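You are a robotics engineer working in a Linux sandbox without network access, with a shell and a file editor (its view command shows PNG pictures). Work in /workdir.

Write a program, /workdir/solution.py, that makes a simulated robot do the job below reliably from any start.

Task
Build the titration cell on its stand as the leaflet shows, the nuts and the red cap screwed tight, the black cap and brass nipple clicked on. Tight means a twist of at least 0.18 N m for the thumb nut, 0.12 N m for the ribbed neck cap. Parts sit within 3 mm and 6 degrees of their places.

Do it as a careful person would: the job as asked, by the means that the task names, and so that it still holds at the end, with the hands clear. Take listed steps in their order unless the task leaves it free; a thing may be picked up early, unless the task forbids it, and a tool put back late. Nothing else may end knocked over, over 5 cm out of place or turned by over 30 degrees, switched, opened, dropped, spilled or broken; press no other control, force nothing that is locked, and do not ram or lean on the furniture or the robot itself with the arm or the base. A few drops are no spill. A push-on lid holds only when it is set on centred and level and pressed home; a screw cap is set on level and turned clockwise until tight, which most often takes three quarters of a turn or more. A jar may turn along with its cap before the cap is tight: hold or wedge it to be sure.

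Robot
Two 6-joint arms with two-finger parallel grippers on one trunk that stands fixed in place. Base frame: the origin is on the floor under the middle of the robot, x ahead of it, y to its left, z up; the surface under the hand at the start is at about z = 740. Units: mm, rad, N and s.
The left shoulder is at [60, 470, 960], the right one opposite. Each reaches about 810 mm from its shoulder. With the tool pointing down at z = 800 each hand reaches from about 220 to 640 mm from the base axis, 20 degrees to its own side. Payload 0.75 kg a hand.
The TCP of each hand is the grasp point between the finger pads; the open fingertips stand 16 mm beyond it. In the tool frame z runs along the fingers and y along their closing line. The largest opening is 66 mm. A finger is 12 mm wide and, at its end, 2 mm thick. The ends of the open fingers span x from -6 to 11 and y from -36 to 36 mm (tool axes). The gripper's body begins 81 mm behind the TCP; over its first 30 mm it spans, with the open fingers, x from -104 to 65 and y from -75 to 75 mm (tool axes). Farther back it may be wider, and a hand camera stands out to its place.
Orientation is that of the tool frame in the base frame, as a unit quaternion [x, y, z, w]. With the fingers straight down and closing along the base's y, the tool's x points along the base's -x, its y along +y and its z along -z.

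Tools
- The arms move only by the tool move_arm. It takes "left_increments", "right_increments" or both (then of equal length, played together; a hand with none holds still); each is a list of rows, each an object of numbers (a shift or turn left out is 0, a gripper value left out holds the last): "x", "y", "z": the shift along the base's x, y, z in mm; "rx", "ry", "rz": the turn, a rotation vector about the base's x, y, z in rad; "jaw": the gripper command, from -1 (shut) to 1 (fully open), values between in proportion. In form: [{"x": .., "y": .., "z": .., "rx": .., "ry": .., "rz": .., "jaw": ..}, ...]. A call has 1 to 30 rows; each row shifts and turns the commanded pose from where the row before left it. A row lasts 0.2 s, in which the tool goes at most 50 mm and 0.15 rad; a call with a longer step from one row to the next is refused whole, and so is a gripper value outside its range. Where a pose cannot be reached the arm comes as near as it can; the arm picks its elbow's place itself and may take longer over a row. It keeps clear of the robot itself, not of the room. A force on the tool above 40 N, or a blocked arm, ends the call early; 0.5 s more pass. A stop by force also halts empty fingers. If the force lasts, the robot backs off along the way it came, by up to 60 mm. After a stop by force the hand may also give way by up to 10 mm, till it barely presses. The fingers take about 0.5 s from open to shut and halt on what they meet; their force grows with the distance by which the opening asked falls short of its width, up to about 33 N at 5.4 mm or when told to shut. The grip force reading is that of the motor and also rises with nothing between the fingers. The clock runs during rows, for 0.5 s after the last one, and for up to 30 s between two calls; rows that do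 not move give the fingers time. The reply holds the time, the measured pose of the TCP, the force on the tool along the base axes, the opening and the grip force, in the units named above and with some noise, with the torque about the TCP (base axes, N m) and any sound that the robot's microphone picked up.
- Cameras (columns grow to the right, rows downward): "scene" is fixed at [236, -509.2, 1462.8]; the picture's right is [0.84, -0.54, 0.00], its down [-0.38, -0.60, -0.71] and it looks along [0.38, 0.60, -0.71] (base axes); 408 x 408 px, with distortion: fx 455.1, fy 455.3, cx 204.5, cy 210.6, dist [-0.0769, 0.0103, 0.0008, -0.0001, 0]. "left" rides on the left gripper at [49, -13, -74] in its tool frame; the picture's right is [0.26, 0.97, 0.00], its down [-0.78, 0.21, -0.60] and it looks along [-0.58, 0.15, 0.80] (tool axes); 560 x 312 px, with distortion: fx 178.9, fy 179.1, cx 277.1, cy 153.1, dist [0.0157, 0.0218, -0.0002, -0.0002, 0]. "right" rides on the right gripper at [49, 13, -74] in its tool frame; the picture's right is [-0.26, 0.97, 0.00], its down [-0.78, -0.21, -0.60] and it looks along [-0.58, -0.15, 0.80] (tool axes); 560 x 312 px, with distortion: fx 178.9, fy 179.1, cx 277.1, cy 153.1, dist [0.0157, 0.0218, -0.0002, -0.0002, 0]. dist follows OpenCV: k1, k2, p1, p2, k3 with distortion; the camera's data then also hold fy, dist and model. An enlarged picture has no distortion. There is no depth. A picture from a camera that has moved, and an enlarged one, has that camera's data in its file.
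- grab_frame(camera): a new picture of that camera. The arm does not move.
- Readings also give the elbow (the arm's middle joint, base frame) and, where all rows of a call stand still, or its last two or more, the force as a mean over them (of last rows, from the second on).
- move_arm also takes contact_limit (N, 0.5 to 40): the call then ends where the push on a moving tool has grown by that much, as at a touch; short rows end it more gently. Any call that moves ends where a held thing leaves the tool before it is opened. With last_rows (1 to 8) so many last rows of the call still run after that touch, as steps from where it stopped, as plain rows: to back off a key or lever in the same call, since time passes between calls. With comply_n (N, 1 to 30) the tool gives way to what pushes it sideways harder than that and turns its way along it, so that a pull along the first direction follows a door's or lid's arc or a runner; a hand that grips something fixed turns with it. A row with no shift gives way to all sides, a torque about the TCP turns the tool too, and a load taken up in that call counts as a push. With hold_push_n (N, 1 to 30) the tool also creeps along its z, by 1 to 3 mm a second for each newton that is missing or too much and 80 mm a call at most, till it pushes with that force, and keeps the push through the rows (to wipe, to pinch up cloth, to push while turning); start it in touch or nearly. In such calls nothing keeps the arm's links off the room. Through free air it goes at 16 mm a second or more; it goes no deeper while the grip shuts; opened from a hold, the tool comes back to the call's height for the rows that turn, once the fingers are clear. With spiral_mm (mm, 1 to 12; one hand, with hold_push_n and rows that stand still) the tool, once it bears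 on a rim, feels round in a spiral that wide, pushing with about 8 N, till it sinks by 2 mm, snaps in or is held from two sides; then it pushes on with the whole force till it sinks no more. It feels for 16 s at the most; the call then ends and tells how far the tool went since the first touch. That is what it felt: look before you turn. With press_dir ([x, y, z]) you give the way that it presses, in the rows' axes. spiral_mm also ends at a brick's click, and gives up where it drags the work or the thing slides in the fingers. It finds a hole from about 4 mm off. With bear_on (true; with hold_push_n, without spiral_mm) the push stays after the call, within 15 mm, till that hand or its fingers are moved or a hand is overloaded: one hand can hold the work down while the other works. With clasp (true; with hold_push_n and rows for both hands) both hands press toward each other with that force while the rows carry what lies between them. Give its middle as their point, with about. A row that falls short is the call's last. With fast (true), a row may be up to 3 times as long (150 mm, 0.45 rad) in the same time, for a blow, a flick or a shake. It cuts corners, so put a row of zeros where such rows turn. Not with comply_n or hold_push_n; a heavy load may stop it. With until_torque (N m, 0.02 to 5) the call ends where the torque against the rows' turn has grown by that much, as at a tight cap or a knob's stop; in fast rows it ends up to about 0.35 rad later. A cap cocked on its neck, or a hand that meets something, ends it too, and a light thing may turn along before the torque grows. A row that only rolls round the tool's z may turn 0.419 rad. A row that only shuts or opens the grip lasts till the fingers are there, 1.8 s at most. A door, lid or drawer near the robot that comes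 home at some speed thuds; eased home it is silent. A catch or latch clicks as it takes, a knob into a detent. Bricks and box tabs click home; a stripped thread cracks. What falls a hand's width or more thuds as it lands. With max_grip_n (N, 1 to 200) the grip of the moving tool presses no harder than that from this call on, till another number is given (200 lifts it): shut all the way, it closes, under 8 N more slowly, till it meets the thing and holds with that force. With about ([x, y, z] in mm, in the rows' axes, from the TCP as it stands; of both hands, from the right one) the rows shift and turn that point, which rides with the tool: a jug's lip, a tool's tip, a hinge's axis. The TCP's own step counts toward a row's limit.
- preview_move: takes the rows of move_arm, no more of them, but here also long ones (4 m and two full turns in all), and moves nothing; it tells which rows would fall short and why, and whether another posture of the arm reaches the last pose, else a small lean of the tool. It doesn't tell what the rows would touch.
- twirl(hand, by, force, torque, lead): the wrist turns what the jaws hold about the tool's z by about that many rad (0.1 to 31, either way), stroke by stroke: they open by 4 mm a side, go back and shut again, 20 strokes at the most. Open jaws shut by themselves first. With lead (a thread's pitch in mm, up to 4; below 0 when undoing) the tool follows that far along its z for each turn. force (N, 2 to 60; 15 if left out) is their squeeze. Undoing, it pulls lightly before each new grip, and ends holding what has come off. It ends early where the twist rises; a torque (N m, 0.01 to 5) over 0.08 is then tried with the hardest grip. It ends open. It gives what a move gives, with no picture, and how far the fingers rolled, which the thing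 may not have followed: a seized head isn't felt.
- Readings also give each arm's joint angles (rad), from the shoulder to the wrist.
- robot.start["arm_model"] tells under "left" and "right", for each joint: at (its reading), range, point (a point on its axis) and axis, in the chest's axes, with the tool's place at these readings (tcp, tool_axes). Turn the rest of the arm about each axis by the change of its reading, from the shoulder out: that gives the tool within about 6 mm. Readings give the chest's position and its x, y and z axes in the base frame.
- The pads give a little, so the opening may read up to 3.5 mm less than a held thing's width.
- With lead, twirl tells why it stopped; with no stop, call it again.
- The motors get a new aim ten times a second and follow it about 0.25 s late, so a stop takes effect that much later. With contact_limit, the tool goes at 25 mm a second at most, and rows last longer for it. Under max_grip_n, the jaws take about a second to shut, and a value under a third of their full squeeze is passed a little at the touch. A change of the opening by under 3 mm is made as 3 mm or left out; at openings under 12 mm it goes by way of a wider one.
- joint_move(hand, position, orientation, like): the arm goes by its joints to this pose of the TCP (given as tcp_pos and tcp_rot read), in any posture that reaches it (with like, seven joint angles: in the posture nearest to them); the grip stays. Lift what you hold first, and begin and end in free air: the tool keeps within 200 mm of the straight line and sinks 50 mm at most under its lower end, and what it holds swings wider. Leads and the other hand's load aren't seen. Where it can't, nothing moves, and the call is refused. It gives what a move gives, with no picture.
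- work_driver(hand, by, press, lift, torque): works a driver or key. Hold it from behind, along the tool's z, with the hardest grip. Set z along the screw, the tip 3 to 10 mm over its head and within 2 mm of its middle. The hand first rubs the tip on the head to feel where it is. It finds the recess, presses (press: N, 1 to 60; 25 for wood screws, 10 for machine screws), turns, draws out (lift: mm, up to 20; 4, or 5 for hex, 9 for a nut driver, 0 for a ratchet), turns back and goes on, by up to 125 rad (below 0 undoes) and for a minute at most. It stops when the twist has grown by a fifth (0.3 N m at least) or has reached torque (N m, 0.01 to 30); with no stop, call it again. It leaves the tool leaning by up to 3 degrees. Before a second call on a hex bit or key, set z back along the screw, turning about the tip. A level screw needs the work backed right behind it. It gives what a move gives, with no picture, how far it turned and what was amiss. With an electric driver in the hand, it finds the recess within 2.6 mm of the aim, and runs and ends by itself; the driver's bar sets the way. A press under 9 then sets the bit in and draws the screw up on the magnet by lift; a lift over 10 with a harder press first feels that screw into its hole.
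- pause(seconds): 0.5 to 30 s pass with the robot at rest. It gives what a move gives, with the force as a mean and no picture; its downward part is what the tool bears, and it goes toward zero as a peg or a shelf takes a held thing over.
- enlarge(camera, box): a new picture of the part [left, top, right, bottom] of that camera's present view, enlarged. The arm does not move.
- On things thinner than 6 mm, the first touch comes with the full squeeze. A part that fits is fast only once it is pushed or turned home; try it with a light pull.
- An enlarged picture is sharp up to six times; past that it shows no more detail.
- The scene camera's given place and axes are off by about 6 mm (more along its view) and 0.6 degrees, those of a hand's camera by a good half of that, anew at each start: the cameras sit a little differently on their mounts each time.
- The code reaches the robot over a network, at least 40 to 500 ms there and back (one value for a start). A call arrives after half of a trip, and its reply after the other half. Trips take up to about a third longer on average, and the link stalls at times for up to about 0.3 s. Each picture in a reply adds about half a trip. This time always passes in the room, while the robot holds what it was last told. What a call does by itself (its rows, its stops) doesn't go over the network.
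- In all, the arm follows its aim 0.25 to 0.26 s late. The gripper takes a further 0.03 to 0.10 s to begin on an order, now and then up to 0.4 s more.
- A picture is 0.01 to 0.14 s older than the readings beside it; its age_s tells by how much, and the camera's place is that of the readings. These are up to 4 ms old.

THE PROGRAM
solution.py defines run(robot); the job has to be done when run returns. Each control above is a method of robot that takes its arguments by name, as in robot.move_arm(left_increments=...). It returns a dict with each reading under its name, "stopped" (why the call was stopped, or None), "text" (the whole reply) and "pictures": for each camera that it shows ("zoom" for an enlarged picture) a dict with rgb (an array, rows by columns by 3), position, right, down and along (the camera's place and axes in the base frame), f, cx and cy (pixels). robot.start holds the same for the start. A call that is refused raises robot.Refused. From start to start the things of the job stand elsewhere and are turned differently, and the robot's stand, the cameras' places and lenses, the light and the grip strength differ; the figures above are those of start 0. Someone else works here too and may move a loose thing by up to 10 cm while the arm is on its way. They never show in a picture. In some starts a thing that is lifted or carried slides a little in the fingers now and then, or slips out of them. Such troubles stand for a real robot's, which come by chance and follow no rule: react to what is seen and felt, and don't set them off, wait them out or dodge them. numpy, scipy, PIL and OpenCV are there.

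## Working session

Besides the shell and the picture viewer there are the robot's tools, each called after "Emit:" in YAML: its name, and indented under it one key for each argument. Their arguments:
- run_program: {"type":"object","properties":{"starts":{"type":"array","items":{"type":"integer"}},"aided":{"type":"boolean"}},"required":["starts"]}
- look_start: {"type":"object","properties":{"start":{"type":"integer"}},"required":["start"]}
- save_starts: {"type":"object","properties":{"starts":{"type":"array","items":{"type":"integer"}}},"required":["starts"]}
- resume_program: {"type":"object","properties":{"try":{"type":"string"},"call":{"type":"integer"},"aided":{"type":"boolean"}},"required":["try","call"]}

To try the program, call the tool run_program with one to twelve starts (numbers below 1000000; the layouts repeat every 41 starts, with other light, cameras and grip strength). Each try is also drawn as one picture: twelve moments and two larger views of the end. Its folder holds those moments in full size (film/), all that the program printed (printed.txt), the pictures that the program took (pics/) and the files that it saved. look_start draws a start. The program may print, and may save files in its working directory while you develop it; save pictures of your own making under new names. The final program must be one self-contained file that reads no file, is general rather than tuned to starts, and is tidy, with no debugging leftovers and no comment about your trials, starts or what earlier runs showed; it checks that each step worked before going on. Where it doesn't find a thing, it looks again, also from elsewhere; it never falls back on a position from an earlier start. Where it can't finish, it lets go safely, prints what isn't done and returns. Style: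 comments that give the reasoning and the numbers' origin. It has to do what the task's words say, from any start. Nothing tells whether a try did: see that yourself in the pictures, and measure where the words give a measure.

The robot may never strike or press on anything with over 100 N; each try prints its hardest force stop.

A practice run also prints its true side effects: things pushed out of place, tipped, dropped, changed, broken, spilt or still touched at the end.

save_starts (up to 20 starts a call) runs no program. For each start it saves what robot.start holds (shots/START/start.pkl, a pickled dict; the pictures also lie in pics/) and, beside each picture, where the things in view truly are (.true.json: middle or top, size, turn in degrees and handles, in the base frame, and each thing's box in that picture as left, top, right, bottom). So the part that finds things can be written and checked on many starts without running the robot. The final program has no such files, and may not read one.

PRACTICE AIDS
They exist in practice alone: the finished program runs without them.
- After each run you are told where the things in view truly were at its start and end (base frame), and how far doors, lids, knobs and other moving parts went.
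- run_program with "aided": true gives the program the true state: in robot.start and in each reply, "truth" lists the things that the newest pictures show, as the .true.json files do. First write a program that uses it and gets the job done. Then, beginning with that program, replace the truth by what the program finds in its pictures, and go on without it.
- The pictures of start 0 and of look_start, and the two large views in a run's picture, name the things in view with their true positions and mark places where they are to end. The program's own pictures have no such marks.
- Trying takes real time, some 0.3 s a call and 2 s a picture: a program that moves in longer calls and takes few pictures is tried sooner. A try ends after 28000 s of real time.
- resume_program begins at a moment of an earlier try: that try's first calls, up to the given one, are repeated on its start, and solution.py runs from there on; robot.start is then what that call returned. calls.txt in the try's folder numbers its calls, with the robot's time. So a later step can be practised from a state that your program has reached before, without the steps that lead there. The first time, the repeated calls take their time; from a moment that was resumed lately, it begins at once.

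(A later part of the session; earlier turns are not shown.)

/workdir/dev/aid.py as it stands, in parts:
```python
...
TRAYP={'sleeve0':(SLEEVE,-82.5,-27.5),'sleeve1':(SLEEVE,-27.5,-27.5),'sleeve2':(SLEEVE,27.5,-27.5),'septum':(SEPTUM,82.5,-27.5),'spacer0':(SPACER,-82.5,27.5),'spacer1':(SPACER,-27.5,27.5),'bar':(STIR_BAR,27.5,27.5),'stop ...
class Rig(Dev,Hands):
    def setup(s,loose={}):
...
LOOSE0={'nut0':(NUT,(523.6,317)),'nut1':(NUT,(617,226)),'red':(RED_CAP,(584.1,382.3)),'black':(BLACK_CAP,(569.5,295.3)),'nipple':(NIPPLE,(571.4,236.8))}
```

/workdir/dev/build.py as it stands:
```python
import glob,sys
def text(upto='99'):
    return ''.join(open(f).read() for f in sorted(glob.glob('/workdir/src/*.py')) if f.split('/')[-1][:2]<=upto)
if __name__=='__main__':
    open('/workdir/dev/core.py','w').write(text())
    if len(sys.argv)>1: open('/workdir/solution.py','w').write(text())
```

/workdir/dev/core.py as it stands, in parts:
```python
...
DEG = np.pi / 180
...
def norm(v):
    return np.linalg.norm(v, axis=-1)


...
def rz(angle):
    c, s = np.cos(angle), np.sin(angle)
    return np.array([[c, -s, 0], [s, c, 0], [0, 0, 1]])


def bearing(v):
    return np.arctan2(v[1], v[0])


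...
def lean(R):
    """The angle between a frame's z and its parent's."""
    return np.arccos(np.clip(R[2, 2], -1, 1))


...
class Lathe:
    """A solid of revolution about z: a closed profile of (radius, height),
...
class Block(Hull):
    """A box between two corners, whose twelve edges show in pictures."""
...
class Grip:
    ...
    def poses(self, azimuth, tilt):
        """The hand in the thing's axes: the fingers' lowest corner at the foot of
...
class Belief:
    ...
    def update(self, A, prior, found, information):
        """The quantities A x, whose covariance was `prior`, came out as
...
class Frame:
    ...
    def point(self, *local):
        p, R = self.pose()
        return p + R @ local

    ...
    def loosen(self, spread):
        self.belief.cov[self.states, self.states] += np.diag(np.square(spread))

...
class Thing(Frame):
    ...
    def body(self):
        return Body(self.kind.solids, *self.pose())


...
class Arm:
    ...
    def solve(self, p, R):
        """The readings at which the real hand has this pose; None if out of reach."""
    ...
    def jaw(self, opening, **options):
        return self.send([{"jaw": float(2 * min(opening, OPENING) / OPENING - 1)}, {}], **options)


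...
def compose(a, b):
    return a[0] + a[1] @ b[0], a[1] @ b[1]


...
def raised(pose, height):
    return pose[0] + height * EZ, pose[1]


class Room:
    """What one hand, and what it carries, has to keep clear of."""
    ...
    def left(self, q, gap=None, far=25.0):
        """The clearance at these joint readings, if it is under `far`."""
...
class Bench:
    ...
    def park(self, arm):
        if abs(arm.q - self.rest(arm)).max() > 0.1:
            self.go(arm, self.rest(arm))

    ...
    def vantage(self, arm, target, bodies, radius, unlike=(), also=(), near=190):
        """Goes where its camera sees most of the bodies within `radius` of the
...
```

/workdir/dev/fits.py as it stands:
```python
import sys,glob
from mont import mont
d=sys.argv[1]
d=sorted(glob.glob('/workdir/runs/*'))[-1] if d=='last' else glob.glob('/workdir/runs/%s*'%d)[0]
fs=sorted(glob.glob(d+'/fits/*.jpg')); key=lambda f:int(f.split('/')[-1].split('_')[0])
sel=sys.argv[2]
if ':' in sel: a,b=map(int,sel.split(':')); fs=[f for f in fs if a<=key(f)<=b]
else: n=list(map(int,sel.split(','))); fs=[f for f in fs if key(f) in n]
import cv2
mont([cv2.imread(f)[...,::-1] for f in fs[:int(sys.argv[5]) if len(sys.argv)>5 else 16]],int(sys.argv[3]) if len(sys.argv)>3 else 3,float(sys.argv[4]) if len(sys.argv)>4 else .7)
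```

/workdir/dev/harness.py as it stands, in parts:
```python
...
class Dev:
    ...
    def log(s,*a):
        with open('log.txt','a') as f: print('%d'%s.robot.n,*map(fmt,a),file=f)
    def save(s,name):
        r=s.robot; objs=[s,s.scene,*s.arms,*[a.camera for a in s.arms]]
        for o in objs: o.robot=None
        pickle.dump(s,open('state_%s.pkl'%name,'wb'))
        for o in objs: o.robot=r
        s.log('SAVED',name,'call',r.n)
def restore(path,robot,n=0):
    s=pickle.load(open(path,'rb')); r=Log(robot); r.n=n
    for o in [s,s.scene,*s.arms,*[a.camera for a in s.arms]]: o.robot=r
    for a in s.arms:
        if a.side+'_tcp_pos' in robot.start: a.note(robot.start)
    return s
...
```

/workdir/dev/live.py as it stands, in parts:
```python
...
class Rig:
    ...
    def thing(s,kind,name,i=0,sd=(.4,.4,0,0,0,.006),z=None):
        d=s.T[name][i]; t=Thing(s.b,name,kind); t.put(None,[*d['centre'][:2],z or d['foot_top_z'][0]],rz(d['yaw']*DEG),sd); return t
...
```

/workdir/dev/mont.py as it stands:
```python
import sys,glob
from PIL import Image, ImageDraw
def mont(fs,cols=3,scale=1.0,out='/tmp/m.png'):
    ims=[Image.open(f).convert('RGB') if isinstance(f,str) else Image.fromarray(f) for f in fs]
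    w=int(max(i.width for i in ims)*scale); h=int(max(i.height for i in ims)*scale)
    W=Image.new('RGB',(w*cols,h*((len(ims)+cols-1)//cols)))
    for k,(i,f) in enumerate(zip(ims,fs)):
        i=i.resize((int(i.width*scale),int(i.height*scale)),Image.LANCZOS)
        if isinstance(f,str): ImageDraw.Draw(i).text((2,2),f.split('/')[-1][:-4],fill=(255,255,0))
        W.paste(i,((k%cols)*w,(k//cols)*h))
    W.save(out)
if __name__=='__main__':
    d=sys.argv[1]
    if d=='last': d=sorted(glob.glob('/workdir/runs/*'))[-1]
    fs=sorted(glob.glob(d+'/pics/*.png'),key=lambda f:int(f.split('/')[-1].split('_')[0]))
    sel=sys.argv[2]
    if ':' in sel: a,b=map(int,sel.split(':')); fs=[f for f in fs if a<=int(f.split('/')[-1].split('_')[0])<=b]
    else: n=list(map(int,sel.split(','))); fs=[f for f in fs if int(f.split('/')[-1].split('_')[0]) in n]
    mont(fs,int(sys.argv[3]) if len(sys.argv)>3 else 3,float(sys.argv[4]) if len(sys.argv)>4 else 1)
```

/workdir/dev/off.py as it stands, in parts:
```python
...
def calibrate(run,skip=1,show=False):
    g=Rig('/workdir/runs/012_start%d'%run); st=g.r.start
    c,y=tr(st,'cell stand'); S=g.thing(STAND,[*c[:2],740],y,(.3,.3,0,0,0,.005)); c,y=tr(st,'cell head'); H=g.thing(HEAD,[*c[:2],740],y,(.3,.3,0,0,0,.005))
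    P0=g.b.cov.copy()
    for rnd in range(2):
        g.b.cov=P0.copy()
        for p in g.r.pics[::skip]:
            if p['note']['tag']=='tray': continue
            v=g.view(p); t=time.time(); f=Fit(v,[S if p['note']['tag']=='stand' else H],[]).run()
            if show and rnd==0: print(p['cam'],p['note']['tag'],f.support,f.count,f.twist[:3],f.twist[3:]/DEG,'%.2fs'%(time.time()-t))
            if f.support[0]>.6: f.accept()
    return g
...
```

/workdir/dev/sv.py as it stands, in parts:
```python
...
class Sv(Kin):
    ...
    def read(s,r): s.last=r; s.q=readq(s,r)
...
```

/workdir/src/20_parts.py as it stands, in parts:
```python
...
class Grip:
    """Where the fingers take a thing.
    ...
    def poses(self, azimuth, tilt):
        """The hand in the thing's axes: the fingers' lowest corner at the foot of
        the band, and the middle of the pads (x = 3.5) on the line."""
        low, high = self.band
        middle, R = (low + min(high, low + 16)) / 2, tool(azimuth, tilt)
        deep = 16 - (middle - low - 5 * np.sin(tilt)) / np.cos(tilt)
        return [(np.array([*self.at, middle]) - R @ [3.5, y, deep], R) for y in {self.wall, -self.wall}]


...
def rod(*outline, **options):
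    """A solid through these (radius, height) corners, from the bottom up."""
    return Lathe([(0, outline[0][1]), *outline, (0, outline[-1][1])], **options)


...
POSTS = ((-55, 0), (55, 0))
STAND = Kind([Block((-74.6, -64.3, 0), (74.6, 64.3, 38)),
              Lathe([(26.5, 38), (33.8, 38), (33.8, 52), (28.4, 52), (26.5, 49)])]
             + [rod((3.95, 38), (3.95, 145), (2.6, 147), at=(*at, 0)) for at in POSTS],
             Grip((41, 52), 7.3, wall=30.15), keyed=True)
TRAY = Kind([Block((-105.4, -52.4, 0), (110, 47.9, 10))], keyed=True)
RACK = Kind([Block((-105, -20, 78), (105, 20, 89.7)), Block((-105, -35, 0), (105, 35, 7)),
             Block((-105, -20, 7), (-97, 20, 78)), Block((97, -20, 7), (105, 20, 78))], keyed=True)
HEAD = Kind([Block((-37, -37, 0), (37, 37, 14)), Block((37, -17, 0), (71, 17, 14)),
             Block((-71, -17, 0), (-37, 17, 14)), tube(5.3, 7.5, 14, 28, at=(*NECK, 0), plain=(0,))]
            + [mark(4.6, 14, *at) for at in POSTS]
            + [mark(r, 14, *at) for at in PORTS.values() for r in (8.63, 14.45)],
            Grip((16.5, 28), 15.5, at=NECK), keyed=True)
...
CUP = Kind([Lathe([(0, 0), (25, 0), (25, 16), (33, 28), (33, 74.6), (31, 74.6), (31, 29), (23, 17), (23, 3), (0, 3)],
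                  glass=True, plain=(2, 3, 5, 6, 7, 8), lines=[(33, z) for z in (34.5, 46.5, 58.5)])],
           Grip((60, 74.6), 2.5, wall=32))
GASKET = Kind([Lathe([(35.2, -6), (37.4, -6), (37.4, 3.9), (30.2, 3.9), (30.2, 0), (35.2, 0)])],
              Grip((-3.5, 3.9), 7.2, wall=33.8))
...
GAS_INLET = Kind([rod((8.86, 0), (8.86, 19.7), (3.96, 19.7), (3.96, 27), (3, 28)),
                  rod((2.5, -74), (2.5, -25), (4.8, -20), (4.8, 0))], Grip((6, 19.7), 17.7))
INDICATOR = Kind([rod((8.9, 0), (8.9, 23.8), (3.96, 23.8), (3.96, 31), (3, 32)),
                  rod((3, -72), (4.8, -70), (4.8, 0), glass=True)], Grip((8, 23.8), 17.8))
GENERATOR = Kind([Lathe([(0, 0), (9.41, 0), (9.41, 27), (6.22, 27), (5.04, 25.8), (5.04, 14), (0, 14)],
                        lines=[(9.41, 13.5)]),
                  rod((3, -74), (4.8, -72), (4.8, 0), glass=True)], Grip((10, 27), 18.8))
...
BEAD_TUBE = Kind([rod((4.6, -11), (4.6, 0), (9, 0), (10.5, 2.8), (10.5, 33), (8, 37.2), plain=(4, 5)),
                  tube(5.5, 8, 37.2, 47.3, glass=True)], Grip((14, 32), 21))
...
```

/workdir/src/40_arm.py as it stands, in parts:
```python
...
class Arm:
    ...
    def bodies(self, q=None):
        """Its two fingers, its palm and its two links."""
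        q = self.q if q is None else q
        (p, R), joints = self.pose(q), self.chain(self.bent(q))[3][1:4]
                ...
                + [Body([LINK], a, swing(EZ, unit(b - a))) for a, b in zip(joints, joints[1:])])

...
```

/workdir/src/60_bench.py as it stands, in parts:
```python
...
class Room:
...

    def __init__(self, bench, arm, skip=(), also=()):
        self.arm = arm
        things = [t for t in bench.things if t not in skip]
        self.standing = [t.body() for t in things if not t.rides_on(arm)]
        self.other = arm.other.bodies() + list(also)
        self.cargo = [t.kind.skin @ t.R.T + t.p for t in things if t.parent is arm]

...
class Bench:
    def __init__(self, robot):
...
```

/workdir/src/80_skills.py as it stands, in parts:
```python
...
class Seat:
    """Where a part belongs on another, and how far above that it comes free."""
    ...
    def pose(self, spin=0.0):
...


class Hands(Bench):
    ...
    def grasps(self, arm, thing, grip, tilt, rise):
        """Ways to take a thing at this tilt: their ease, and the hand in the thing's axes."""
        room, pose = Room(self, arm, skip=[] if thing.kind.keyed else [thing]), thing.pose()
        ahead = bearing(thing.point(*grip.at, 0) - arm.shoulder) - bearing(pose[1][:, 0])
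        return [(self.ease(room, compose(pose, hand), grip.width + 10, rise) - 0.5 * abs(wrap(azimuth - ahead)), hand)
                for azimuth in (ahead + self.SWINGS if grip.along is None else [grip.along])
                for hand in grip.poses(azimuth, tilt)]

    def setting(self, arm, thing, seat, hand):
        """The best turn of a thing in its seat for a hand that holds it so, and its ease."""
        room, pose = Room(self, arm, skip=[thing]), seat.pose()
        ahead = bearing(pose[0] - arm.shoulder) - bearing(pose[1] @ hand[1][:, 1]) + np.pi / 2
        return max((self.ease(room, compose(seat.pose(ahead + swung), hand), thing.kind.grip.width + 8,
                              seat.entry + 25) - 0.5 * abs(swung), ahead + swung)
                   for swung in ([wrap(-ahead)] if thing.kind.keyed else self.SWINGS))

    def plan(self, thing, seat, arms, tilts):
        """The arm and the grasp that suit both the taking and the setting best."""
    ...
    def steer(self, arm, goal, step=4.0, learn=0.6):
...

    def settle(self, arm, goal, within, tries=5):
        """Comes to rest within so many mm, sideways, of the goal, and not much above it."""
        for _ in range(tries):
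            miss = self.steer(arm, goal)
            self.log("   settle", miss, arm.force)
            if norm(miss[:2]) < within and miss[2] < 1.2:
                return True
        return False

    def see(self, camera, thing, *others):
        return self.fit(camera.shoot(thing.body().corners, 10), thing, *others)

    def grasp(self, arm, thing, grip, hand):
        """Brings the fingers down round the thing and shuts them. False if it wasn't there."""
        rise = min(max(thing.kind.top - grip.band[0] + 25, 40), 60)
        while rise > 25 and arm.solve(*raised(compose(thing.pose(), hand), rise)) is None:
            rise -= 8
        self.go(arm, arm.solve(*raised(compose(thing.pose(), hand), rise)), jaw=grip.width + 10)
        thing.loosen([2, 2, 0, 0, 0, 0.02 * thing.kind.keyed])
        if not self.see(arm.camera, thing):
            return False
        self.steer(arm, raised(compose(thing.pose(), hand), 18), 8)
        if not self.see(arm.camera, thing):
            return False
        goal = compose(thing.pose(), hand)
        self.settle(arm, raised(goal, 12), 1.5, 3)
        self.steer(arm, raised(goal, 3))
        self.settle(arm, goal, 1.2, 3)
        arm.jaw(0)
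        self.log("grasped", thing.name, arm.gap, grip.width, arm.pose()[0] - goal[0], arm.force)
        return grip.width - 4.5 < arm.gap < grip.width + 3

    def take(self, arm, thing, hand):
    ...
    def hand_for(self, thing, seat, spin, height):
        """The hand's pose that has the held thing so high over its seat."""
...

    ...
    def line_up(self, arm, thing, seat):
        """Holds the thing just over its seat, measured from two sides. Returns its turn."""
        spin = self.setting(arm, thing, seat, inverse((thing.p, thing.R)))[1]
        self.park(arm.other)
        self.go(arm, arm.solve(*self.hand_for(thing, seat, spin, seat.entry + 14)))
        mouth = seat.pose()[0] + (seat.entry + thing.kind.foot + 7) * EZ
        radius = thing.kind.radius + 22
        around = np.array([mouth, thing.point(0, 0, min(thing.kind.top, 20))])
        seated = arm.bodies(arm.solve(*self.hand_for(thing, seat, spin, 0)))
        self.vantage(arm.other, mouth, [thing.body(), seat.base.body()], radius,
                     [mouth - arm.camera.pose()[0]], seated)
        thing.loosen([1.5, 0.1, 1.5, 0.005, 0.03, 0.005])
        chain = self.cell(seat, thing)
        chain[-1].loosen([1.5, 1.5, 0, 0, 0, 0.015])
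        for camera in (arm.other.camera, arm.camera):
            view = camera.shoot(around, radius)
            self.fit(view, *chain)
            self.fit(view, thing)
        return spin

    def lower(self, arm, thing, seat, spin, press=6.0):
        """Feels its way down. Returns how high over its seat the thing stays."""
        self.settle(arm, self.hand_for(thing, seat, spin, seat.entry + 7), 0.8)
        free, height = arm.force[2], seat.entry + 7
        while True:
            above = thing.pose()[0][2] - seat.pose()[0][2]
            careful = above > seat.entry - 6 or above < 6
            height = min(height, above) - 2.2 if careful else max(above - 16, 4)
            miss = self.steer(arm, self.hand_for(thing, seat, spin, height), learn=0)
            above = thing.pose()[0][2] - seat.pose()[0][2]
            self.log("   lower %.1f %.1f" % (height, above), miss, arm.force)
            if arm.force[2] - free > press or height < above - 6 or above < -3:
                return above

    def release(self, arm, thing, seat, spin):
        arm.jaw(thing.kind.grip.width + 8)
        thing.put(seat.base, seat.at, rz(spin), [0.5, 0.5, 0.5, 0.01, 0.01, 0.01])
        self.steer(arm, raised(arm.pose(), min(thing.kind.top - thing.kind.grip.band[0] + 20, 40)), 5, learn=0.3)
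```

View /tmp/m.png

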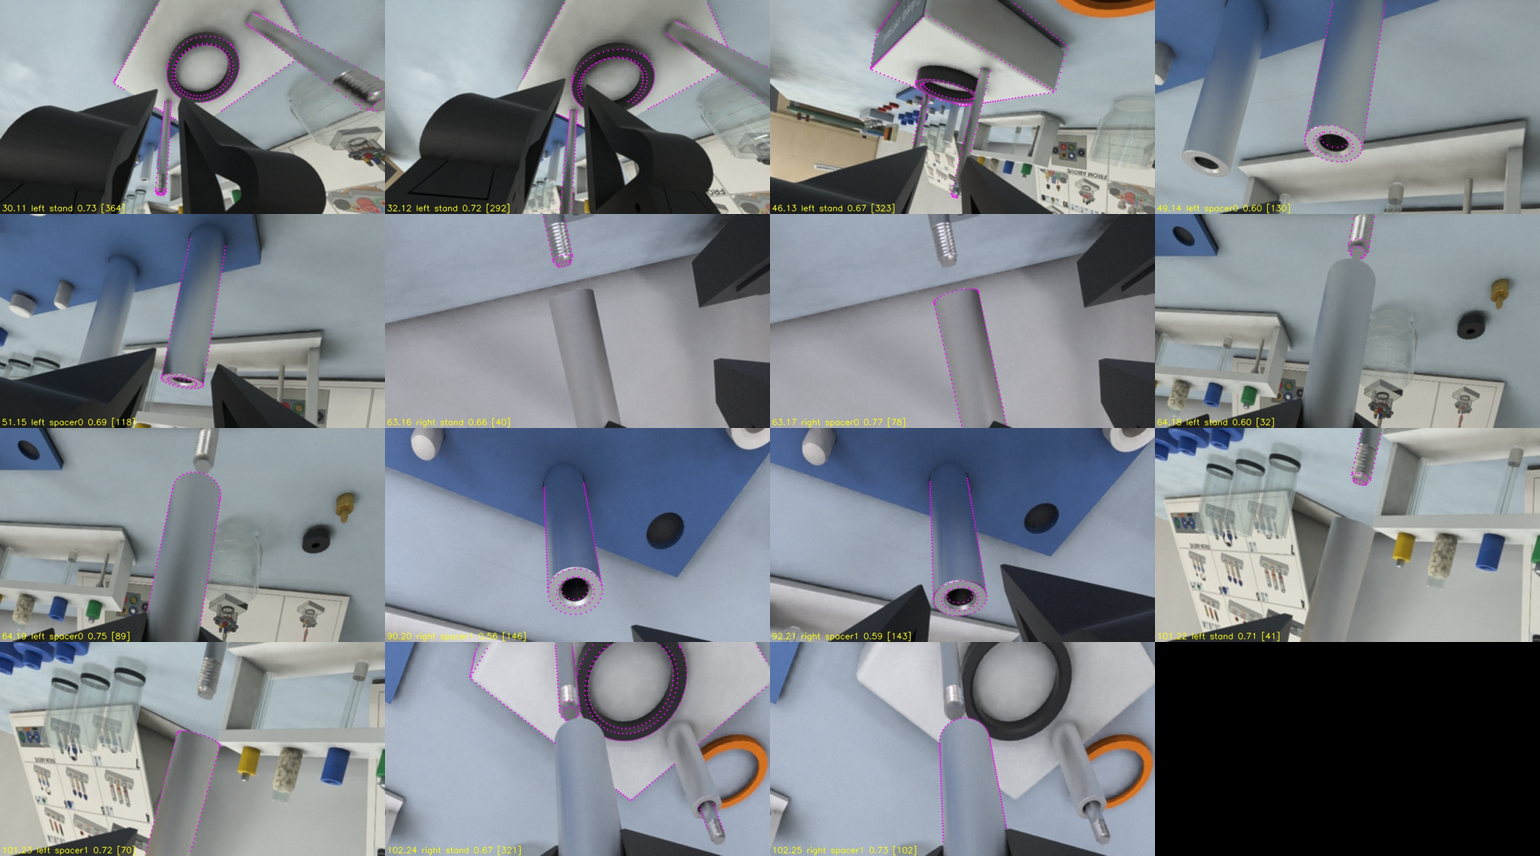

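```bash
cd /workdir; python3 - <<'E'
s=open('src/80_skills.py').read()
a=s.index('    def settle('); b=s.index('    def see(')
s=s[:a]+'''    def sink(self, arm, goal, heights, within):
        """Steps down through these heights over the goal. A joint that turns back
        crosses its friction and misses by some mm, so a hand that is not within
        so many mm sideways rises and comes down anew."""
        for _ in range(4):
            for height in heights:
                miss = self.steer(arm, raised(goal, height), 6)
                self.log("   sink %.1f" % height, miss, arm.force)
            if norm(miss[:2]) < within:
                break
            within, heights = 1.2 * within, heights[-1] + np.array([14, 7, 3, 0])

'''+s[b:]
s=s.replace('''        self.settle(arm, raised(goal, 12), 1.5, 3)
        self.steer(arm, raised(goal, 3))
        self.settle(arm, goal, 1.2, 3)
''','''        self.sink(arm, goal, (12, 7, 3), 1.5)
        for _ in range(3):
            if arm.pose()[0][2] > goal[0][2] + 0.8:
                self.steer(arm, goal)
''').replace("hand), 18), 8)","hand), 20), 8)")
a=s.index('    def lower('); b=s.index('    def release(')
s=s[:a]+'''    def lower(self, arm, thing, seat, spin, press=5.0):
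        """Feels its way down. Returns how high over its seat the thing stays."""
        self.sink(arm, self.hand_for(thing, seat, spin, seat.entry), (10, 6.5, 3.5), 1.1)
        free, height = arm.force[2], seat.entry + 3.5
        while True:
            above = thing.pose()[0][2] - seat.pose()[0][2]
            careful = above > seat.entry - 6 or above < 7
            height = min(height, above) - 2.2 if careful else max(above - 16, 4)
            miss = self.steer(arm, self.hand_for(thing, seat, spin, height), learn=0)
            above = thing.pose()[0][2] - seat.pose()[0][2]
            self.log("   lower %.1f %.1f" % (height, above), miss, arm.force)
            if arm.force[2] - free > press or height < above - 7 or above < -4:
                return above

'''+s[b:]
open('src/80_skills.py','w').write(s)
s=open('src/20_parts.py').read()
s=s.replace("Lathe([(26.5, 38), (33.8, 38),","Block((-73, -63, 38), (73, 63, 40), drawn=False),\n              Lathe([(26.5, 40), (33.8, 40),").replace("rod((3.95, 38)","rod((3.95, 40)").replace("Grip((41, 52)","Grip((43, 52)")
open('src/20_parts.py','w').write(s)
E
cat >> dev/aid.py <<'E'
def drag(g,S,target):
    L=g.left
    opts=[(e-2*tilt,h) for tilt in g.TILTS for e,h in g.grasps(L,S,STAND.grip,tilt,50)]
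    e,hand=max(opts,key=lambda o:o[0]); g.log('ring',e,hand[0],lean(-hand[1])/DEG)
    if g.grasp(L,S,STAND.grip,hand):
        p,R=S.pose(); goal=compose((np.array([*target,740.]),R),hand); extra=np.zeros(3)
        for k in range(3):
            m=g.steer(L,(goal[0]+extra,goal[1]),8,learn=0); g.log('drag',m,L.force); extra-=m*[.8,.8,0]
        g.steer(L,L.pose(),8,learn=0)
        L.jaw(17); S.p=L.pose()[0]-R@hand[0]; S.p[2]=740; S.loosen([5,5,0,0,0,.1]); g.steer(L,raised(L.pose(),50),8)
        g.vantage(L,S.point(0,0,50),[S.body()],100,near=260); g.see(L.camera,S); g.log('stand',S.p,bearing(S.R[:,0])/DEG)
    g.park(L); g.save('moved')
def place(g,n,seat,tilts=None,arms=None,press=5):
    t=g.t; arm,hand=g.plan(t[n],seat,arms or g.arms,g.TILTS if tilts is None else tilts); g.park(arm.other); g.take(arm,t[n],hand)
    spin=g.line_up(arm,t[n],seat); g.save(n+'_over'); g.log('lowered',g.lower(arm,t[n],seat,spin,press)); g.release(arm,t[n],seat,spin)
    t[n].loosen([1,1,2,.02,.02,0]); g.see(arm.other.camera,t[n]); g.see(arm.camera,t[n]); g.log('SEATED',n,t[n].p-seat.at,lean(t[n].R)/DEG)
    g.park(arm.other); g.save(n)
E
cat > solution.py <<'E'
import sys; sys.path.insert(0,'/workdir/dev')
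from aid import *
def run(robot):
    g=Rig(Log(robot)); g.setup(LOOSE0); t=g.t; S=t['stand']; L=g.left; g.save('cal')
    drag(g,S,(385,60))
    for n,at in (('spacer0',POSTS[0]),('spacer1',POSTS[1])): place(g,n,Seat(S,(*at,40),107))
    place(g,'cup',Seat(S,(0,0,40),12))
    place(g,'gasket',Seat(t['cup'],(0,0,74.6),6))
E
python3 dev/build.py
```

```text
(no output)
```

Emit:
run_program:
  starts: [0]
  aided: true

```text
start 0: the program crashed; ended at 263 s after 149 calls; force stops 0; side effects: tc cup is still touched; picture: runs/021_start0/film.png
truly, at the start (base frame, mm): cell stand middle [466.0, 80.0, 813.0], turned -92.0 degrees; cell cup middle [625.0, 138.0, 777.0], turned -81.0 degrees; cell gasket middle [417.0, 219.0, 745.0], turned -93.0 degrees; cell head middle [359.0, 355.0, 754.0], turned -86.0 degrees; spacer middle [514.0, -58.0, 784.0], turned -90.0 degrees; spacer middle [514.0, -113.0, 784.0], turned -90.0 degrees; small stir bar middle [514.0, -168.0, 756.0], turned -90.0 degrees; joint sleeve middle [459.0, -58.0, 754.0], turned -90.0 degrees; joint sleeve middle [459.0, -113.0, 754.0], turned -90.0 degrees; joint sleeve middle [459.0, -168.0, 754.0], turned -90.0 degrees; septum plug middle [459.0, -223.0, 751.0], turned -90.0 degrees; generator electrode middle [653.0, -80.0, 806.0], turned -90.0 degrees; indicator electrode middle [653.0, -180.0, 810.0], turned -90.0 degrees; gas inlet middle [653.0, -30.0, 807.0], turned -90.0 degrees; bead tube middle [653.0, -130.0, 848.0], turned -90.0 degrees; vent stopper middle [514.0, -223.0, 754.0], turned -90.0 degrees
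truly, at the end (base frame, mm): cell stand middle [379.0, 56.0, 813.0], turned -87.0 degrees; cell cup middle [619.0, 138.0, 780.0], turned -77.0 degrees; cell gasket middle [417.0, 219.0, 745.0], turned -93.0 degrees; cell head middle [359.0, 355.0, 754.0], turned -86.0 degrees; spacer middle [376.0, 111.0, 820.0], turned -59.0 degrees; spacer middle [382.0, 1.0, 820.0], turned -74.0 degrees; small stir bar middle [514.0, -168.0, 756.0], turned -90.0 degrees; joint sleeve middle [458.0, -58.0, 754.0], turned -90.0 degrees; joint sleeve middle [459.0, -113.0, 754.0], turned -90.0 degrees; joint sleeve middle [459.0, -168.0, 754.0], turned -90.0 degrees; septum plug middle [459.0, -223.0, 751.0], turned -90.0 degrees; generator electrode middle [653.0, -80.0, 806.0], turned -90.0 degrees; indicator electrode middle [653.0, -180.0, 810.0], turned -90.0 degrees; gas inlet middle [653.0, -30.0, 807.0], turned -90.0 degrees; bead tube middle [653.0, -130.0, 848.0], turned -90.0 degrees; vent stopper middle [514.0, -223.0, 754.0], turned -90.0 degrees
Traceback (most recent call last):
  File "solution.py", line 7, in run
    place(g,'cup',Seat(S,(0,0,40),12))
    ~~~~~^^^^^^^^^^^^^^^^^^^^^^^^^^^^^
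  File "/workdir/dev/aid.py", line 39, in place
    t=g.t; arm,hand=g.plan(t[n],seat,arms or g.arms,g.TILTS if tilts is None else tilts); g.park(arm.other); g.take(arm,t[n],hand)
                                                                                                             ~~~~~~^^^^^^^^^^^^^^^
  File "/workdir/dev/core.py", line 1194, in take
    raise Trouble("missed the " + thing.name)
core.Trouble: missed the cup
```

```bash
cd /workdir; tail -n +12 runs/021_start0/log.txt | cut -c1-110 | grep -v "lower [1-9][0-9]\.\|lower 10[0-4]"; python3 dev/fits.py last 136:200 2 1; python3 -c "
from PIL import Image; import glob
a=Image.open('/tmp/m.png'); f=sorted(glob.glob('runs/021_start0/film/*'));print(f[-4:]); b=Image.open('runs/021_start0/film.png'); print(b.size)"
```

```text
27 ring 2.77 [ 15.2 -26.3  59. ] 0.00
30.11 left stand 0.71 [333] d [-0.1 -0.1 -0. ] [ 0.  0. -0.] 0.11s
32.12 left stand 0.71 [268] d [-0.   0.   0.1] [0. 0. 0.] 0.04s
33    sink 12.0 [-0.3  0.4 -0.9] [-1.   1.   1.3]
34    sink 7.0 [-0.2 -0.4  0.5] [0.  0.4 1.4]
35    sink 3.0 [-1.2 -0.1 -0.1] [-1.5  1.1  2.1]
38 grasped stand 8.20 7.30 [-0.6  1.4 -0.3] [-0.4  0.   3.2]
39 drag [24.  14.5  0.5] [15.5  3.2 -0.6]
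40 drag [26.  16.7  1.5] [ 12.5   5.5 -12.9]
41 drag [35.5 20.8  1.6] [13.3 12.   0.3]
48.13 left stand 0.64 [283] d [0.1 0.6 0.3] [-0.1  0.1  5. ] 0.13s
48 stand [379.3  54.9 740. ] -87.30
49 SAVED moved call 49
49 plan spacer0 10.36 right 35.00
51.14 right spacer0 0.62 [137] d [-0.6  0.1  0.4] [0.  0.2 0. ] 0.06s
53.15 right spacer0 0.63 [123] d [-0.2  0.2 -0.2] [-0.2  0.3  0. ] 0.02s
54    sink 12.0 [-0.1 -0.4 -0.7] [1.1 0.9 2. ]
55    sink 7.0 [-0.8 -0.6 -0.9] [ 0.4 -1.   2. ]
56    sink 3.0 [-0.2  2.   2.4] [-2.9 -2.7  1.2]
57    sink 17.0 [-0.5  0.4 -1.1] [ 0.2 -0.9 -1.8]
58    sink 10.0 [-1.2  0.4  1.2] [1.  1.2 1.5]
59    sink 6.0 [-0.7 -0.3 -0.8] [-4.1 -3.5  1.8]
60    sink 3.0 [ 1.8 -0.7  0.8] [0.6 1.6 1.6]
61    sink 17.0 [ 1.1 -1.2 -0.1] [-0.7 -0.5 -3. ]
62    sink 10.0 [-0.5  0.1  0.7] [1.6 0.  1.5]
63    sink 6.0 [-0.3  0.5 -0.5] [ 0.1 -0.1  2.3]
64    sink 3.0 [-0.1 -1.1 -0.3] [-3.4 -4.1  1.3]
66 grasped spacer0 16.90 17.80 [0.4 0.5 0.6] [-3.5 -4.6  1.6]
67 lifted 18.10 [ 0.5 -0.7 -2.7]
71.16 left stand 0.71 [93] d [ 0.2  1.  -0.3] [ 0. -0.  0.] 0.09s
71.17 left spacer0 0.73 [65] d [ 0.1  1.8 -6.8] [ 0.2 -0.7 -0. ] 0.05s
72.18 right stand 0.59 [42] d [-1.4 -0.5 -0.2] [-0.1  0.1 -0.1] 0.09s
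72.19 right spacer0 0.76 [100] d [ 0.2 -0.2  0.3] [ 0.6  0.2 -0. ] 0.06s
72 SAVED spacer0_over call 72
73    sink 10.0 [-0.2 -0.4 -2.5] [-3.3 -8.3 -2.4]
74    sink 6.5 [0.2 2.  0.1] [-4.7 -9.  -2.9]
75    sink 3.5 [ 0.8  0.6 -0.9] [4.3 8.8 0.3]
76    lower 107.4 107.8 [-1.1  0.7  0.4] [ 5.2 10.3 -0.6]
77    lower 105.2 106.1 [0.1 0.2 0.9] [0.4 0.2 1.8]
85    lower 9.5 11.8 [0.5 0.1 2.3] [0.  1.1 1.1]
86    lower 4.0 6.2 [0.6 0.3 2.2] [0.8 2.  1.4]
87    lower 1.8 1.8 [ 0.8  0.2 -0. ] [-0.7 -0.2  1.1]
88    lower -0.4 0.7 [0.7 0.3 1.1] [0.3 0.6 3.9]
89    lower -2.6 0.7 [0.7 0.4 3.3] [-1.1 -1.6  6.3]
89 lowered 0.67
92.20 left spacer0 0.64 [102] d [-0.5  1.3  1.5] [-0.5 -0.1  0. ] 0.08s
93.21 right spacer0 0.60 [120] d [ 0.5 -0.8 -0.6] [0.3 0.4 0. ] 0.07s
93 SEATED spacer0 [-0.2 -0.2  0.9] 0.27
94 SAVED spacer0 call 94
94 plan spacer1 11.28 right 20.00
97.22 right spacer1 0.57 [143] d [0.5 0.1 0.2] [-0. -0. -0.] 0.06s
99.23 right spacer1 0.60 [143] d [-0.   0.  -0.2] [ 0.1 -0.   0. ] 0.02s
100    sink 12.0 [-0.8  0.   0.2] [1.2 0.5 2.2]
101    sink 7.0 [ 0.7 -0.1 -0. ] [-2.8 -1.8  0.8]
102    sink 3.0 [-0.  -1.2 -0.2] [ 1.  -0.2  1.4]
104 grasped spacer1 16.70 17.80 [-0.   0.2 -0.7] [-3.5 -3.1  0.8]
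105 lifted 16.70 [ 0.8 -0.6 -3.1]
109.24 left stand 0.68 [47] d [ 0.1  0.8 -0.1] [ 0. -0.  0.] 0.08s
109.25 left spacer1 0.79 [77] d [-0.2  0.6  0. ] [ 0.2 -0.5  0. ] 0.05s
110.26 right stand 0.68 [310] d [ 0.1  0.7 -0.3] [0.  0.1 0.1] 0.11s
110.27 right spacer1 0.75 [102] d [ 0.  -0.2  0.1] [ 0.1 -0.1  0. ] 0.05s
110 SAVED spacer1_over call 110
111    sink 10.0 [-1.2  0.2 -0.7] [-3.3 -4.4 -1.2]
112    sink 6.5 [-0.2 -0.3 -1.9] [-2.2 -1.3 -0.2]
113    sink 3.5 [ 0.3 -0.4  0.2] [ 4.2  5.1 -0.8]
114    lower 108.3 107.0 [-0.9  0.6 -1.3] [-1.5 -2.8  0. ]
123    lower 8.2 9.4 [0.3 0.2 1.2] [0.7 0.7 1.2]
124    lower 4.0 5.6 [0.1 0.2 1.6] [0.4 1.6 0.7]
125    lower 1.8 3.8 [0.1 0.4 2. ] [0.5 1.5 1.4]
126    lower -0.4 0.7 [0.2 0.4 1.1] [1.  1.2 1. ]
127    lower -2.6 0.3 [0.3 0.5 2.9] [ 0.3 -2.   6. ]
127 lowered 0.33
130.28 left spacer1 0.69 [101] d [0.  0.2 0.6] [ 0.6  0.2 -0. ] 0.07s
131.29 right spacer1 0.68 [149] d [-0.1  0.8  0.7] [-0.6 -0.1  0. ] 0.07s
131 SEATED spacer1 [-0.7 -0.1  1.3] 0.03
132 SAVED spacer1 call 132
132 plan cup 5.35 left 57.00
136.30 left cup 0.64 [328] d [ 0.4 -0.5  0.2] [-0. -0. -0.] 0.10s
138.31 left cup 0.63 [432] d [ 0.2 -0.1 -0.3] [-0.   0.1 -0. ] 0.04s
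139    sink 12.0 [-1.1  0.3  0.2] [-3.6  3.2  1.9]
140    sink 7.0 [ 0.1 -0.6  0.3] [-4.3  4.2  2.5]
141    sink 3.0 [ 1.4 -1.3  3.6] [ 0.3 -0.1  2.3]
142    sink 17.0 [0.9 0.1 0.3] [ 4.2 -2.8 -2.7]
143    sink 10.0 [-1.2 -0.5 -2.8] [ 0.3 -1.1  1.7]
144    sink 6.0 [-0.4  0.4  0.5] [-3.7  3.4  2.9]
145    sink 3.0 [ 0.8 -0.3  2.5] [-3.5  3.1  3.2]
149 grasped cup 6.60 2.50 [0.5 0.6 0.7] [-0.2  0.   6.5]
['runs/021_start0/film/08_172s.png', 'runs/021_start0/film/09_193s.png', 'runs/021_start0/film/10_226s.png', 'runs/021_start0/film/11_263s.png']
(1280, 1000)
```

View /tmp/m.png

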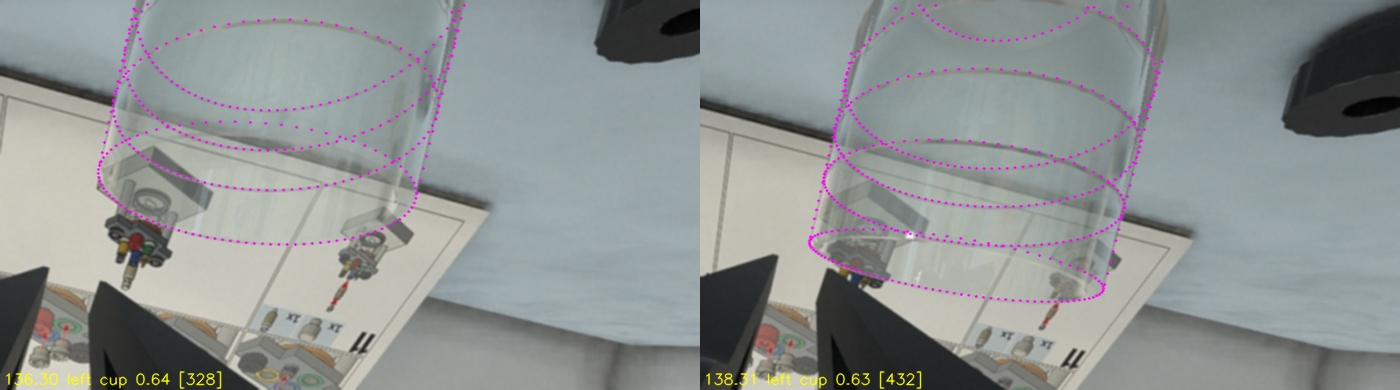

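```bash
cd /workdir; python3 - <<'E'
s=open('src/20_parts.py').read()
s=s.replace('''        return [(np.array([*self.at, middle]) - R @ [3.5, y, deep], R) for y in {self.wall, -self.wall}]''','''        # A tilted finger crosses a round wall in a chord, whose middle lies farther back.
        ahead = rz(azimuth)[:, 0] * (high - low) * tilt ** 2 * (self.wall > 0)
        return [(np.array([*self.at, middle]) + ahead - R @ [3.5, y, deep], R) for y in {self.wall, -self.wall}]''')
s=s.replace("Grip((60, 74.6), 2.5","Grip((62, 74.6), 3.5")
open('src/20_parts.py','w').write(s)
s=open('src/80_skills.py').read()
s=s.replace("(12, 7, 3), 1.5)","(12, 7, 3), 2.5)").replace("(10, 6.5, 3.5), 1.1)","(10, 6.5, 3.5), 2.0)").replace("thing.loosen([1.5, 0.1, 1.5, 0.005, 0.03, 0.005])","thing.loosen([2.5, 0.1, 3.5, 0.005, 0.03, 0.005])")
open('src/80_skills.py','w').write(s)
s=open('dev/aid.py').read()
s=s.replace("m=g.steer(L,(goal[0]+extra,goal[1]),8,learn=0); g.log","m=g.steer(L,(goal[0]+extra,goal[1]),8,learn=0)+extra; g.log").replace("range(3):","range(2):")
s+='''
def resume(run,name,robot):
    import glob,re
    d=glob.glob('/workdir/runs/%s_*'%run)[0]; n=int(re.findall(r'SAVED %s call (\\d+)'%name,open(d+'/log.txt').read())[0])
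    g=restore(d+'/state_%s.pkl'%name,robot,n)
    kinds={'stand':STAND,'cup':CUP,'gasket':GASKET,'head':HEAD,'tray':TRAY,'rack':RACK,'gas':GAS_INLET,'gen':GENERATOR,'bead':BEAD_TUBE,'ind':INDICATOR}
    kinds.update({k:v[0] for k,v in list(TRAYP.items())+list(LOOSE0.items())})
    for k,t in g.t.items(): t.kind=kinds[k]
    return g
'''
open('dev/aid.py','w').write(s)
E
cat > solution.py <<'E'
import sys; sys.path.insert(0,'/workdir/dev')
from aid import *
def run(robot):
    g=resume('021','spacer1',robot); t=g.t; S=t['stand']; L=g.left
    place(g,'cup',Seat(S,(0,0,40),12),g.TILTS[:5])
    place(g,'gasket',Seat(t['cup'],(0,0,74.6),6),g.TILTS[:3])
E
python3 dev/build.py; tail -3 runs/021_start0/calls.txt | cut -c1-200; grep -n "^ *13[12]" runs/021_start0/calls.txt | cut -c1-200
```

```text
147 260.1 s move_arm
148 261.0 s move_arm
149 262.4 s move_arm
131:131 232.0 s enlarge
132:132 236.5 s move_arm
```

Emit:
resume_program:
  try: "runs/021_start0"
  call: 132
  aided: true

```text
start 0: the program crashed; ended at 237 s after 0 calls; force stops 0; side effects: none; picture: runs/022_start0/film.png
truly, at the start (base frame, mm): cell stand middle [466.0, 80.0, 813.0], turned -92.0 degrees; cell cup middle [625.0, 138.0, 777.0], turned -81.0 degrees; cell gasket middle [417.0, 219.0, 745.0], turned -93.0 degrees; cell head middle [359.0, 355.0, 754.0], turned -86.0 degrees; spacer middle [514.0, -58.0, 784.0], turned -90.0 degrees; spacer middle [514.0, -113.0, 784.0], turned -90.0 degrees; small stir bar middle [514.0, -168.0, 756.0], turned -90.0 degrees; joint sleeve middle [459.0, -58.0, 754.0], turned -90.0 degrees; joint sleeve middle [459.0, -113.0, 754.0], turned -90.0 degrees; joint sleeve middle [459.0, -168.0, 754.0], turned -90.0 degrees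; septum plug middle [459.0, -223.0, 751.0], turned -90.0 degrees; generator electrode middle [653.0, -80.0, 806.0], turned -90.0 degrees; indicator electrode middle [653.0, -180.0, 810.0], turned -90.0 degrees; gas inlet middle [653.0, -30.0, 807.0], turned -90.0 degrees; bead tube middle [653.0, -130.0, 848.0], turned -90.0 degrees; vent stopper middle [514.0, -223.0, 754.0], turned -90.0 degrees
truly, at the end (base frame, mm): cell stand middle [379.0, 56.0, 813.0], turned -87.0 degrees; cell cup middle [625.0, 138.0, 777.0], turned -81.0 degrees; cell gasket middle [417.0, 219.0, 745.0], turned -93.0 degrees; cell head middle [359.0, 355.0, 754.0], turned -86.0 degrees; spacer middle [376.0, 111.0, 820.0], turned -59.0 degrees; spacer middle [382.0, 1.0, 820.0], turned -74.0 degrees; small stir bar middle [514.0, -168.0, 756.0], turned -90.0 degrees; joint sleeve middle [458.0, -58.0, 754.0], turned -90.0 degrees; joint sleeve middle [459.0, -113.0, 754.0], turned -90.0 degrees; joint sleeve middle [459.0, -168.0, 754.0], turned -90.0 degrees; septum plug middle [459.0, -223.0, 751.0], turned -90.0 degrees; generator electrode middle [653.0, -80.0, 806.0], turned -90.0 degrees; indicator electrode middle [653.0, -180.0, 810.0], turned -90.0 degrees; gas inlet middle [653.0, -30.0, 807.0], turned -90.0 degrees; bead tube middle [653.0, -130.0, 848.0], turned -90.0 degrees; vent stopper middle [514.0, -223.0, 754.0], turned -90.0 degrees
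Traceback (most recent call last):
  File "solution.py", line 5, in run
    place(g,'cup',Seat(S,(0,0,40),12),g.TILTS[:5])
    ~~~~~^^^^^^^^^^^^^^^^^^^^^^^^^^^^^^^^^^^^^^^^^
  File "/workdir/dev/aid.py", line 39, in place
    t=g.t; arm,hand=g.plan(t[n],seat,arms or g.arms,g.TILTS if tilts is None else tilts); g.park(arm.other); g.take(arm,t[n],hand)
                    ~~~~~~^^^^^^^^^^^^^^^^^^^^^^^^^^^^^^^^^^^^^^^^^^^^^^^^^^^^^^^^^^^^^^
  File "/workdir/dev/core.py", line 1148, in plan
    raise Trouble("no hand can bring the %s to its place" % thing.name)
core.Trouble: no hand can bring the cup to its place
```

```bash
cd /workdir; cat > dev/offl.py <<'E'
import sys,os; sys.path.insert(0,'/workdir/dev'); os.makedirs('/tmp/w',exist_ok=True); os.chdir('/tmp/w')
import build; open('/workdir/dev/core.py','w').write(build.text())
from aid import *
class Dummy:
    start={'pictures':{}}; Refused=Exception
E
cat > /tmp/a.py <<'E'
import sys; sys.path.insert(0,'/workdir/dev')
from offl import *
g=resume('021','spacer1',Dummy()); t=g.t; S=t['stand']; L=g.left; seat=Seat(S,(0,0,40),12); c=t['cup']
room=Room(g,L,skip=[c])
for tilt in g.TILTS[2:6]:
    G=sorted(g.grasps(L,c,CUP.grip,tilt,30),key=lambda a:-a[0])
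    print(tilt/DEG,[round(a[0],1) for a in G[:6]])
    for hand in CUP.grip.poses(0,tilt):
        print('   ',[ (int(a),round(room.left(q,11.5,9),1)) for a in range(-130,30,10) if (q:=L.solve(*compose((seat.pose()[0],rz(a*DEG)),hand))) is not None])
E
python3 /tmp/a.py | sed 's/np.float64//g'
```

```text
20.0 [(4.1), (4.1), (3.9), (3.9), (3.5), (3.5)]
    [(-130, (-40.1)), (-120, (-42.3)), (-110, (-42.7)), (-100, (-42.4)), (-90, (-42.6)), (-80, (-43.8)), (-70, (-48.1)), (-60, (-50.2)), (-50, (-50.2)), (-40, (-51.2)), (-30, (-53.2)), (-20, (-52.5)), (-10, (-52.5)), (0, (-49.8)), (10, (-50.6)), (20, (-62.1))]
    [(-130, (-50.5)), (-120, (-50.7)), (-110, (-51.8)), (-100, (-52.1)), (-90, (-52.9)), (-80, (-52.9)), (-70, (-50.4)), (-60, (-51.4)), (-50, (-48.9)), (-40, (-44.5)), (-30, (-40.1)), (-20, (-36.5)), (-10, (-35.1)), (0, (-34.0)), (10, (-34.4)), (20, (-35.3))]
28.0 [(6.0), (6.0), (5.8), (5.8), (5.6), (5.6)]
    [(-130, (-31.9)), (-120, (-35.2)), (-110, (-35.7)), (-100, (-36.0)), (-90, (-38.6)), (-80, (-42.9)), (-70, (-46.0)), (-60, (-46.4)), (-50, (-48.5)), (-40, (-48.8)), (-30, (-51.6)), (-20, (-51.5)), (-10, (-50.0)), (0, (-50.0)), (10, (-48.6)), (20, (-51.4))]
    [(-130, (-51.7)), (-120, (-47.3)), (-110, (-51.3)), (-100, (-52.2)), (-90, (-51.3)), (-80, (-49.5)), (-70, (-47.6)), (-60, (-49.3)), (-50, (-46.9)), (-40, (-45.1)), (-30, (-40.6)), (-20, (-37.7)), (-10, (-34.7)), (0, (-35.9)), (10, (-33.9)), (20, (-35.3))]
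35.0 [(6.0), (6.0), (5.8), (5.8), (5.8), (5.7)]
    [(-130, (-21.2)), (-120, (-21.5)), (-110, (-26.4)), (-100, (-29.5)), (-90, (-33.1)), (-80, (-33.7)), (-70, (-37.8)), (-60, (-41.3)), (-50, (-41.8)), (-40, (-41.2)), (-30, (-42.8)), (-20, (-43.0)), (-10, (-46.1)), (0, (-49.0)), (10, (-51.9)), (20, (-51.7))]
    [(-130, (-52.6)), (-120, (-48.7)), (-110, (-45.2)), (-100, (-42.0)), (-90, (-40.9)), (-80, (-41.1)), (-70, (-40.2)), (-60, (-38.6)), (-50, (-35.8)), (-40, (-36.0)), (-30, (-35.7)), (-20, (-34.9)), (-10, (-33.7)), (0, (-33.9)), (10, (-35.6)), (20, (-35.3))]
42.0 [(5.6), (5.6), (5.6), (5.6), (5.6), (5.6)]
    [(-130, (-21.2)), (-120, (-20.1)), (-110, (-22.7)), (-100, (-24.5)), (-90, (-26.1)), (-80, (-26.9)), (-70, (-30.5)), (-60, (-33.9)), (-50, (-38.4)), (-40, (-42.0)), (-30, (-42.0)), (-20, (-41.9)), (-10, (-42.7)), (0, (-42.9)), (10, (-42.7)), (20, (-46.3))]
    [(-130, (-41.2)), (-120, (-38.3)), (-110, (-34.1)), (-100, (-33.2)), (-90, (-32.4)), (-80, (-31.7)), (-70, (-30.1)), (-60, (-28.5)), (-50, (-28.0)), (-40, (-27.6)), (-30, (-27.1)), (-20, (-26.7)), (-10, (-26.4)), (0, (-27.2)), (10, (-34.4)), (20, (-35.2))]
```

```bash
cd /workdir; python3 - <<'E'
s=open('src/60_bench.py').read()
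s=s.replace("def __init__(self, bench, arm, skip=(), also=()):","def __init__(self, bench, arm, skip=(), also=(), alone=False):").replace("self.other = arm.other.bodies() + list(also)","self.other = [] if alone else arm.other.bodies() + list(also)")
open('src/60_bench.py','w').write(s)
s=open('src/80_skills.py').read()
s=s.replace("skip=[] if thing.kind.keyed else [thing]), thing.pose()","skip=[] if thing.kind.keyed else [thing], alone=True), thing.pose()").replace("Room(self, arm, skip=[thing]), seat.pose()","Room(self, arm, skip=[thing], alone=True), seat.pose()")
open('src/80_skills.py','w').write(s)
E
python3 dev/build.py
```

```text
(no output)
```

Emit:
resume_program:
  try: "runs/021_start0"
  call: 132

```text
start 0: the program ran to its end; ended at 338 s after 60 calls; force stops 0; side effects: none; picture: runs/023_start0/film.png
truly, at the start (base frame, mm): cell stand middle [466.0, 80.0, 813.0], turned -92.0 degrees; cell cup middle [625.0, 138.0, 777.0], turned -81.0 degrees; cell gasket middle [417.0, 219.0, 745.0], turned -93.0 degrees; cell head middle [359.0, 355.0, 754.0], turned -86.0 degrees; spacer middle [514.0, -58.0, 784.0], turned -90.0 degrees; spacer middle [514.0, -113.0, 784.0], turned -90.0 degrees; small stir bar middle [514.0, -168.0, 756.0], turned -90.0 degrees; joint sleeve middle [459.0, -58.0, 754.0], turned -90.0 degrees; joint sleeve middle [459.0, -113.0, 754.0], turned -90.0 degrees; joint sleeve middle [459.0, -168.0, 754.0], turned -90.0 degrees; septum plug middle [459.0, -223.0, 751.0], turned -90.0 degrees; generator electrode middle [653.0, -80.0, 806.0], turned -90.0 degrees; indicator electrode middle [653.0, -180.0, 810.0], turned -90.0 degrees; gas inlet middle [653.0, -30.0, 807.0], turned -90.0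 degrees; bead tube middle [653.0, -130.0, 848.0], turned -90.0 degrees; vent stopper middle [514.0, -223.0, 754.0], turned -90.0 degrees
truly, at the end (base frame, mm): cell stand middle [379.0, 56.0, 813.0], turned -87.0 degrees; cell cup middle [379.0, 55.0, 817.0], turned -107.0 degrees; cell gasket middle [380.0, 57.0, 856.0], turned -109.0 degrees; cell head middle [359.0, 355.0, 754.0], turned -86.0 degrees; spacer middle [376.0, 111.0, 820.0], turned -59.0 degrees; spacer middle [382.0, 1.0, 820.0], turned -74.0 degrees; small stir bar middle [514.0, -168.0, 756.0], turned -90.0 degrees; joint sleeve middle [458.0, -58.0, 754.0], turned -90.0 degrees; joint sleeve middle [459.0, -113.0, 754.0], turned -90.0 degrees; joint sleeve middle [459.0, -168.0, 754.0], turned -90.0 degrees; septum plug middle [459.0, -223.0, 751.0], turned -90.0 degrees; generator electrode middle [653.0, -80.0, 806.0], turned -90.0 degrees; indicator electrode middle [653.0, -180.0, 810.0], turned -90.0 degrees; gas inlet middle [653.0, -30.0, 807.0], turned -90.0 degrees; bead tube middle [653.0, -130.0, 848.0], turned -90.0 degrees; vent stopper middle [514.0, -223.0, 754.0], turned -90.0 degrees
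```

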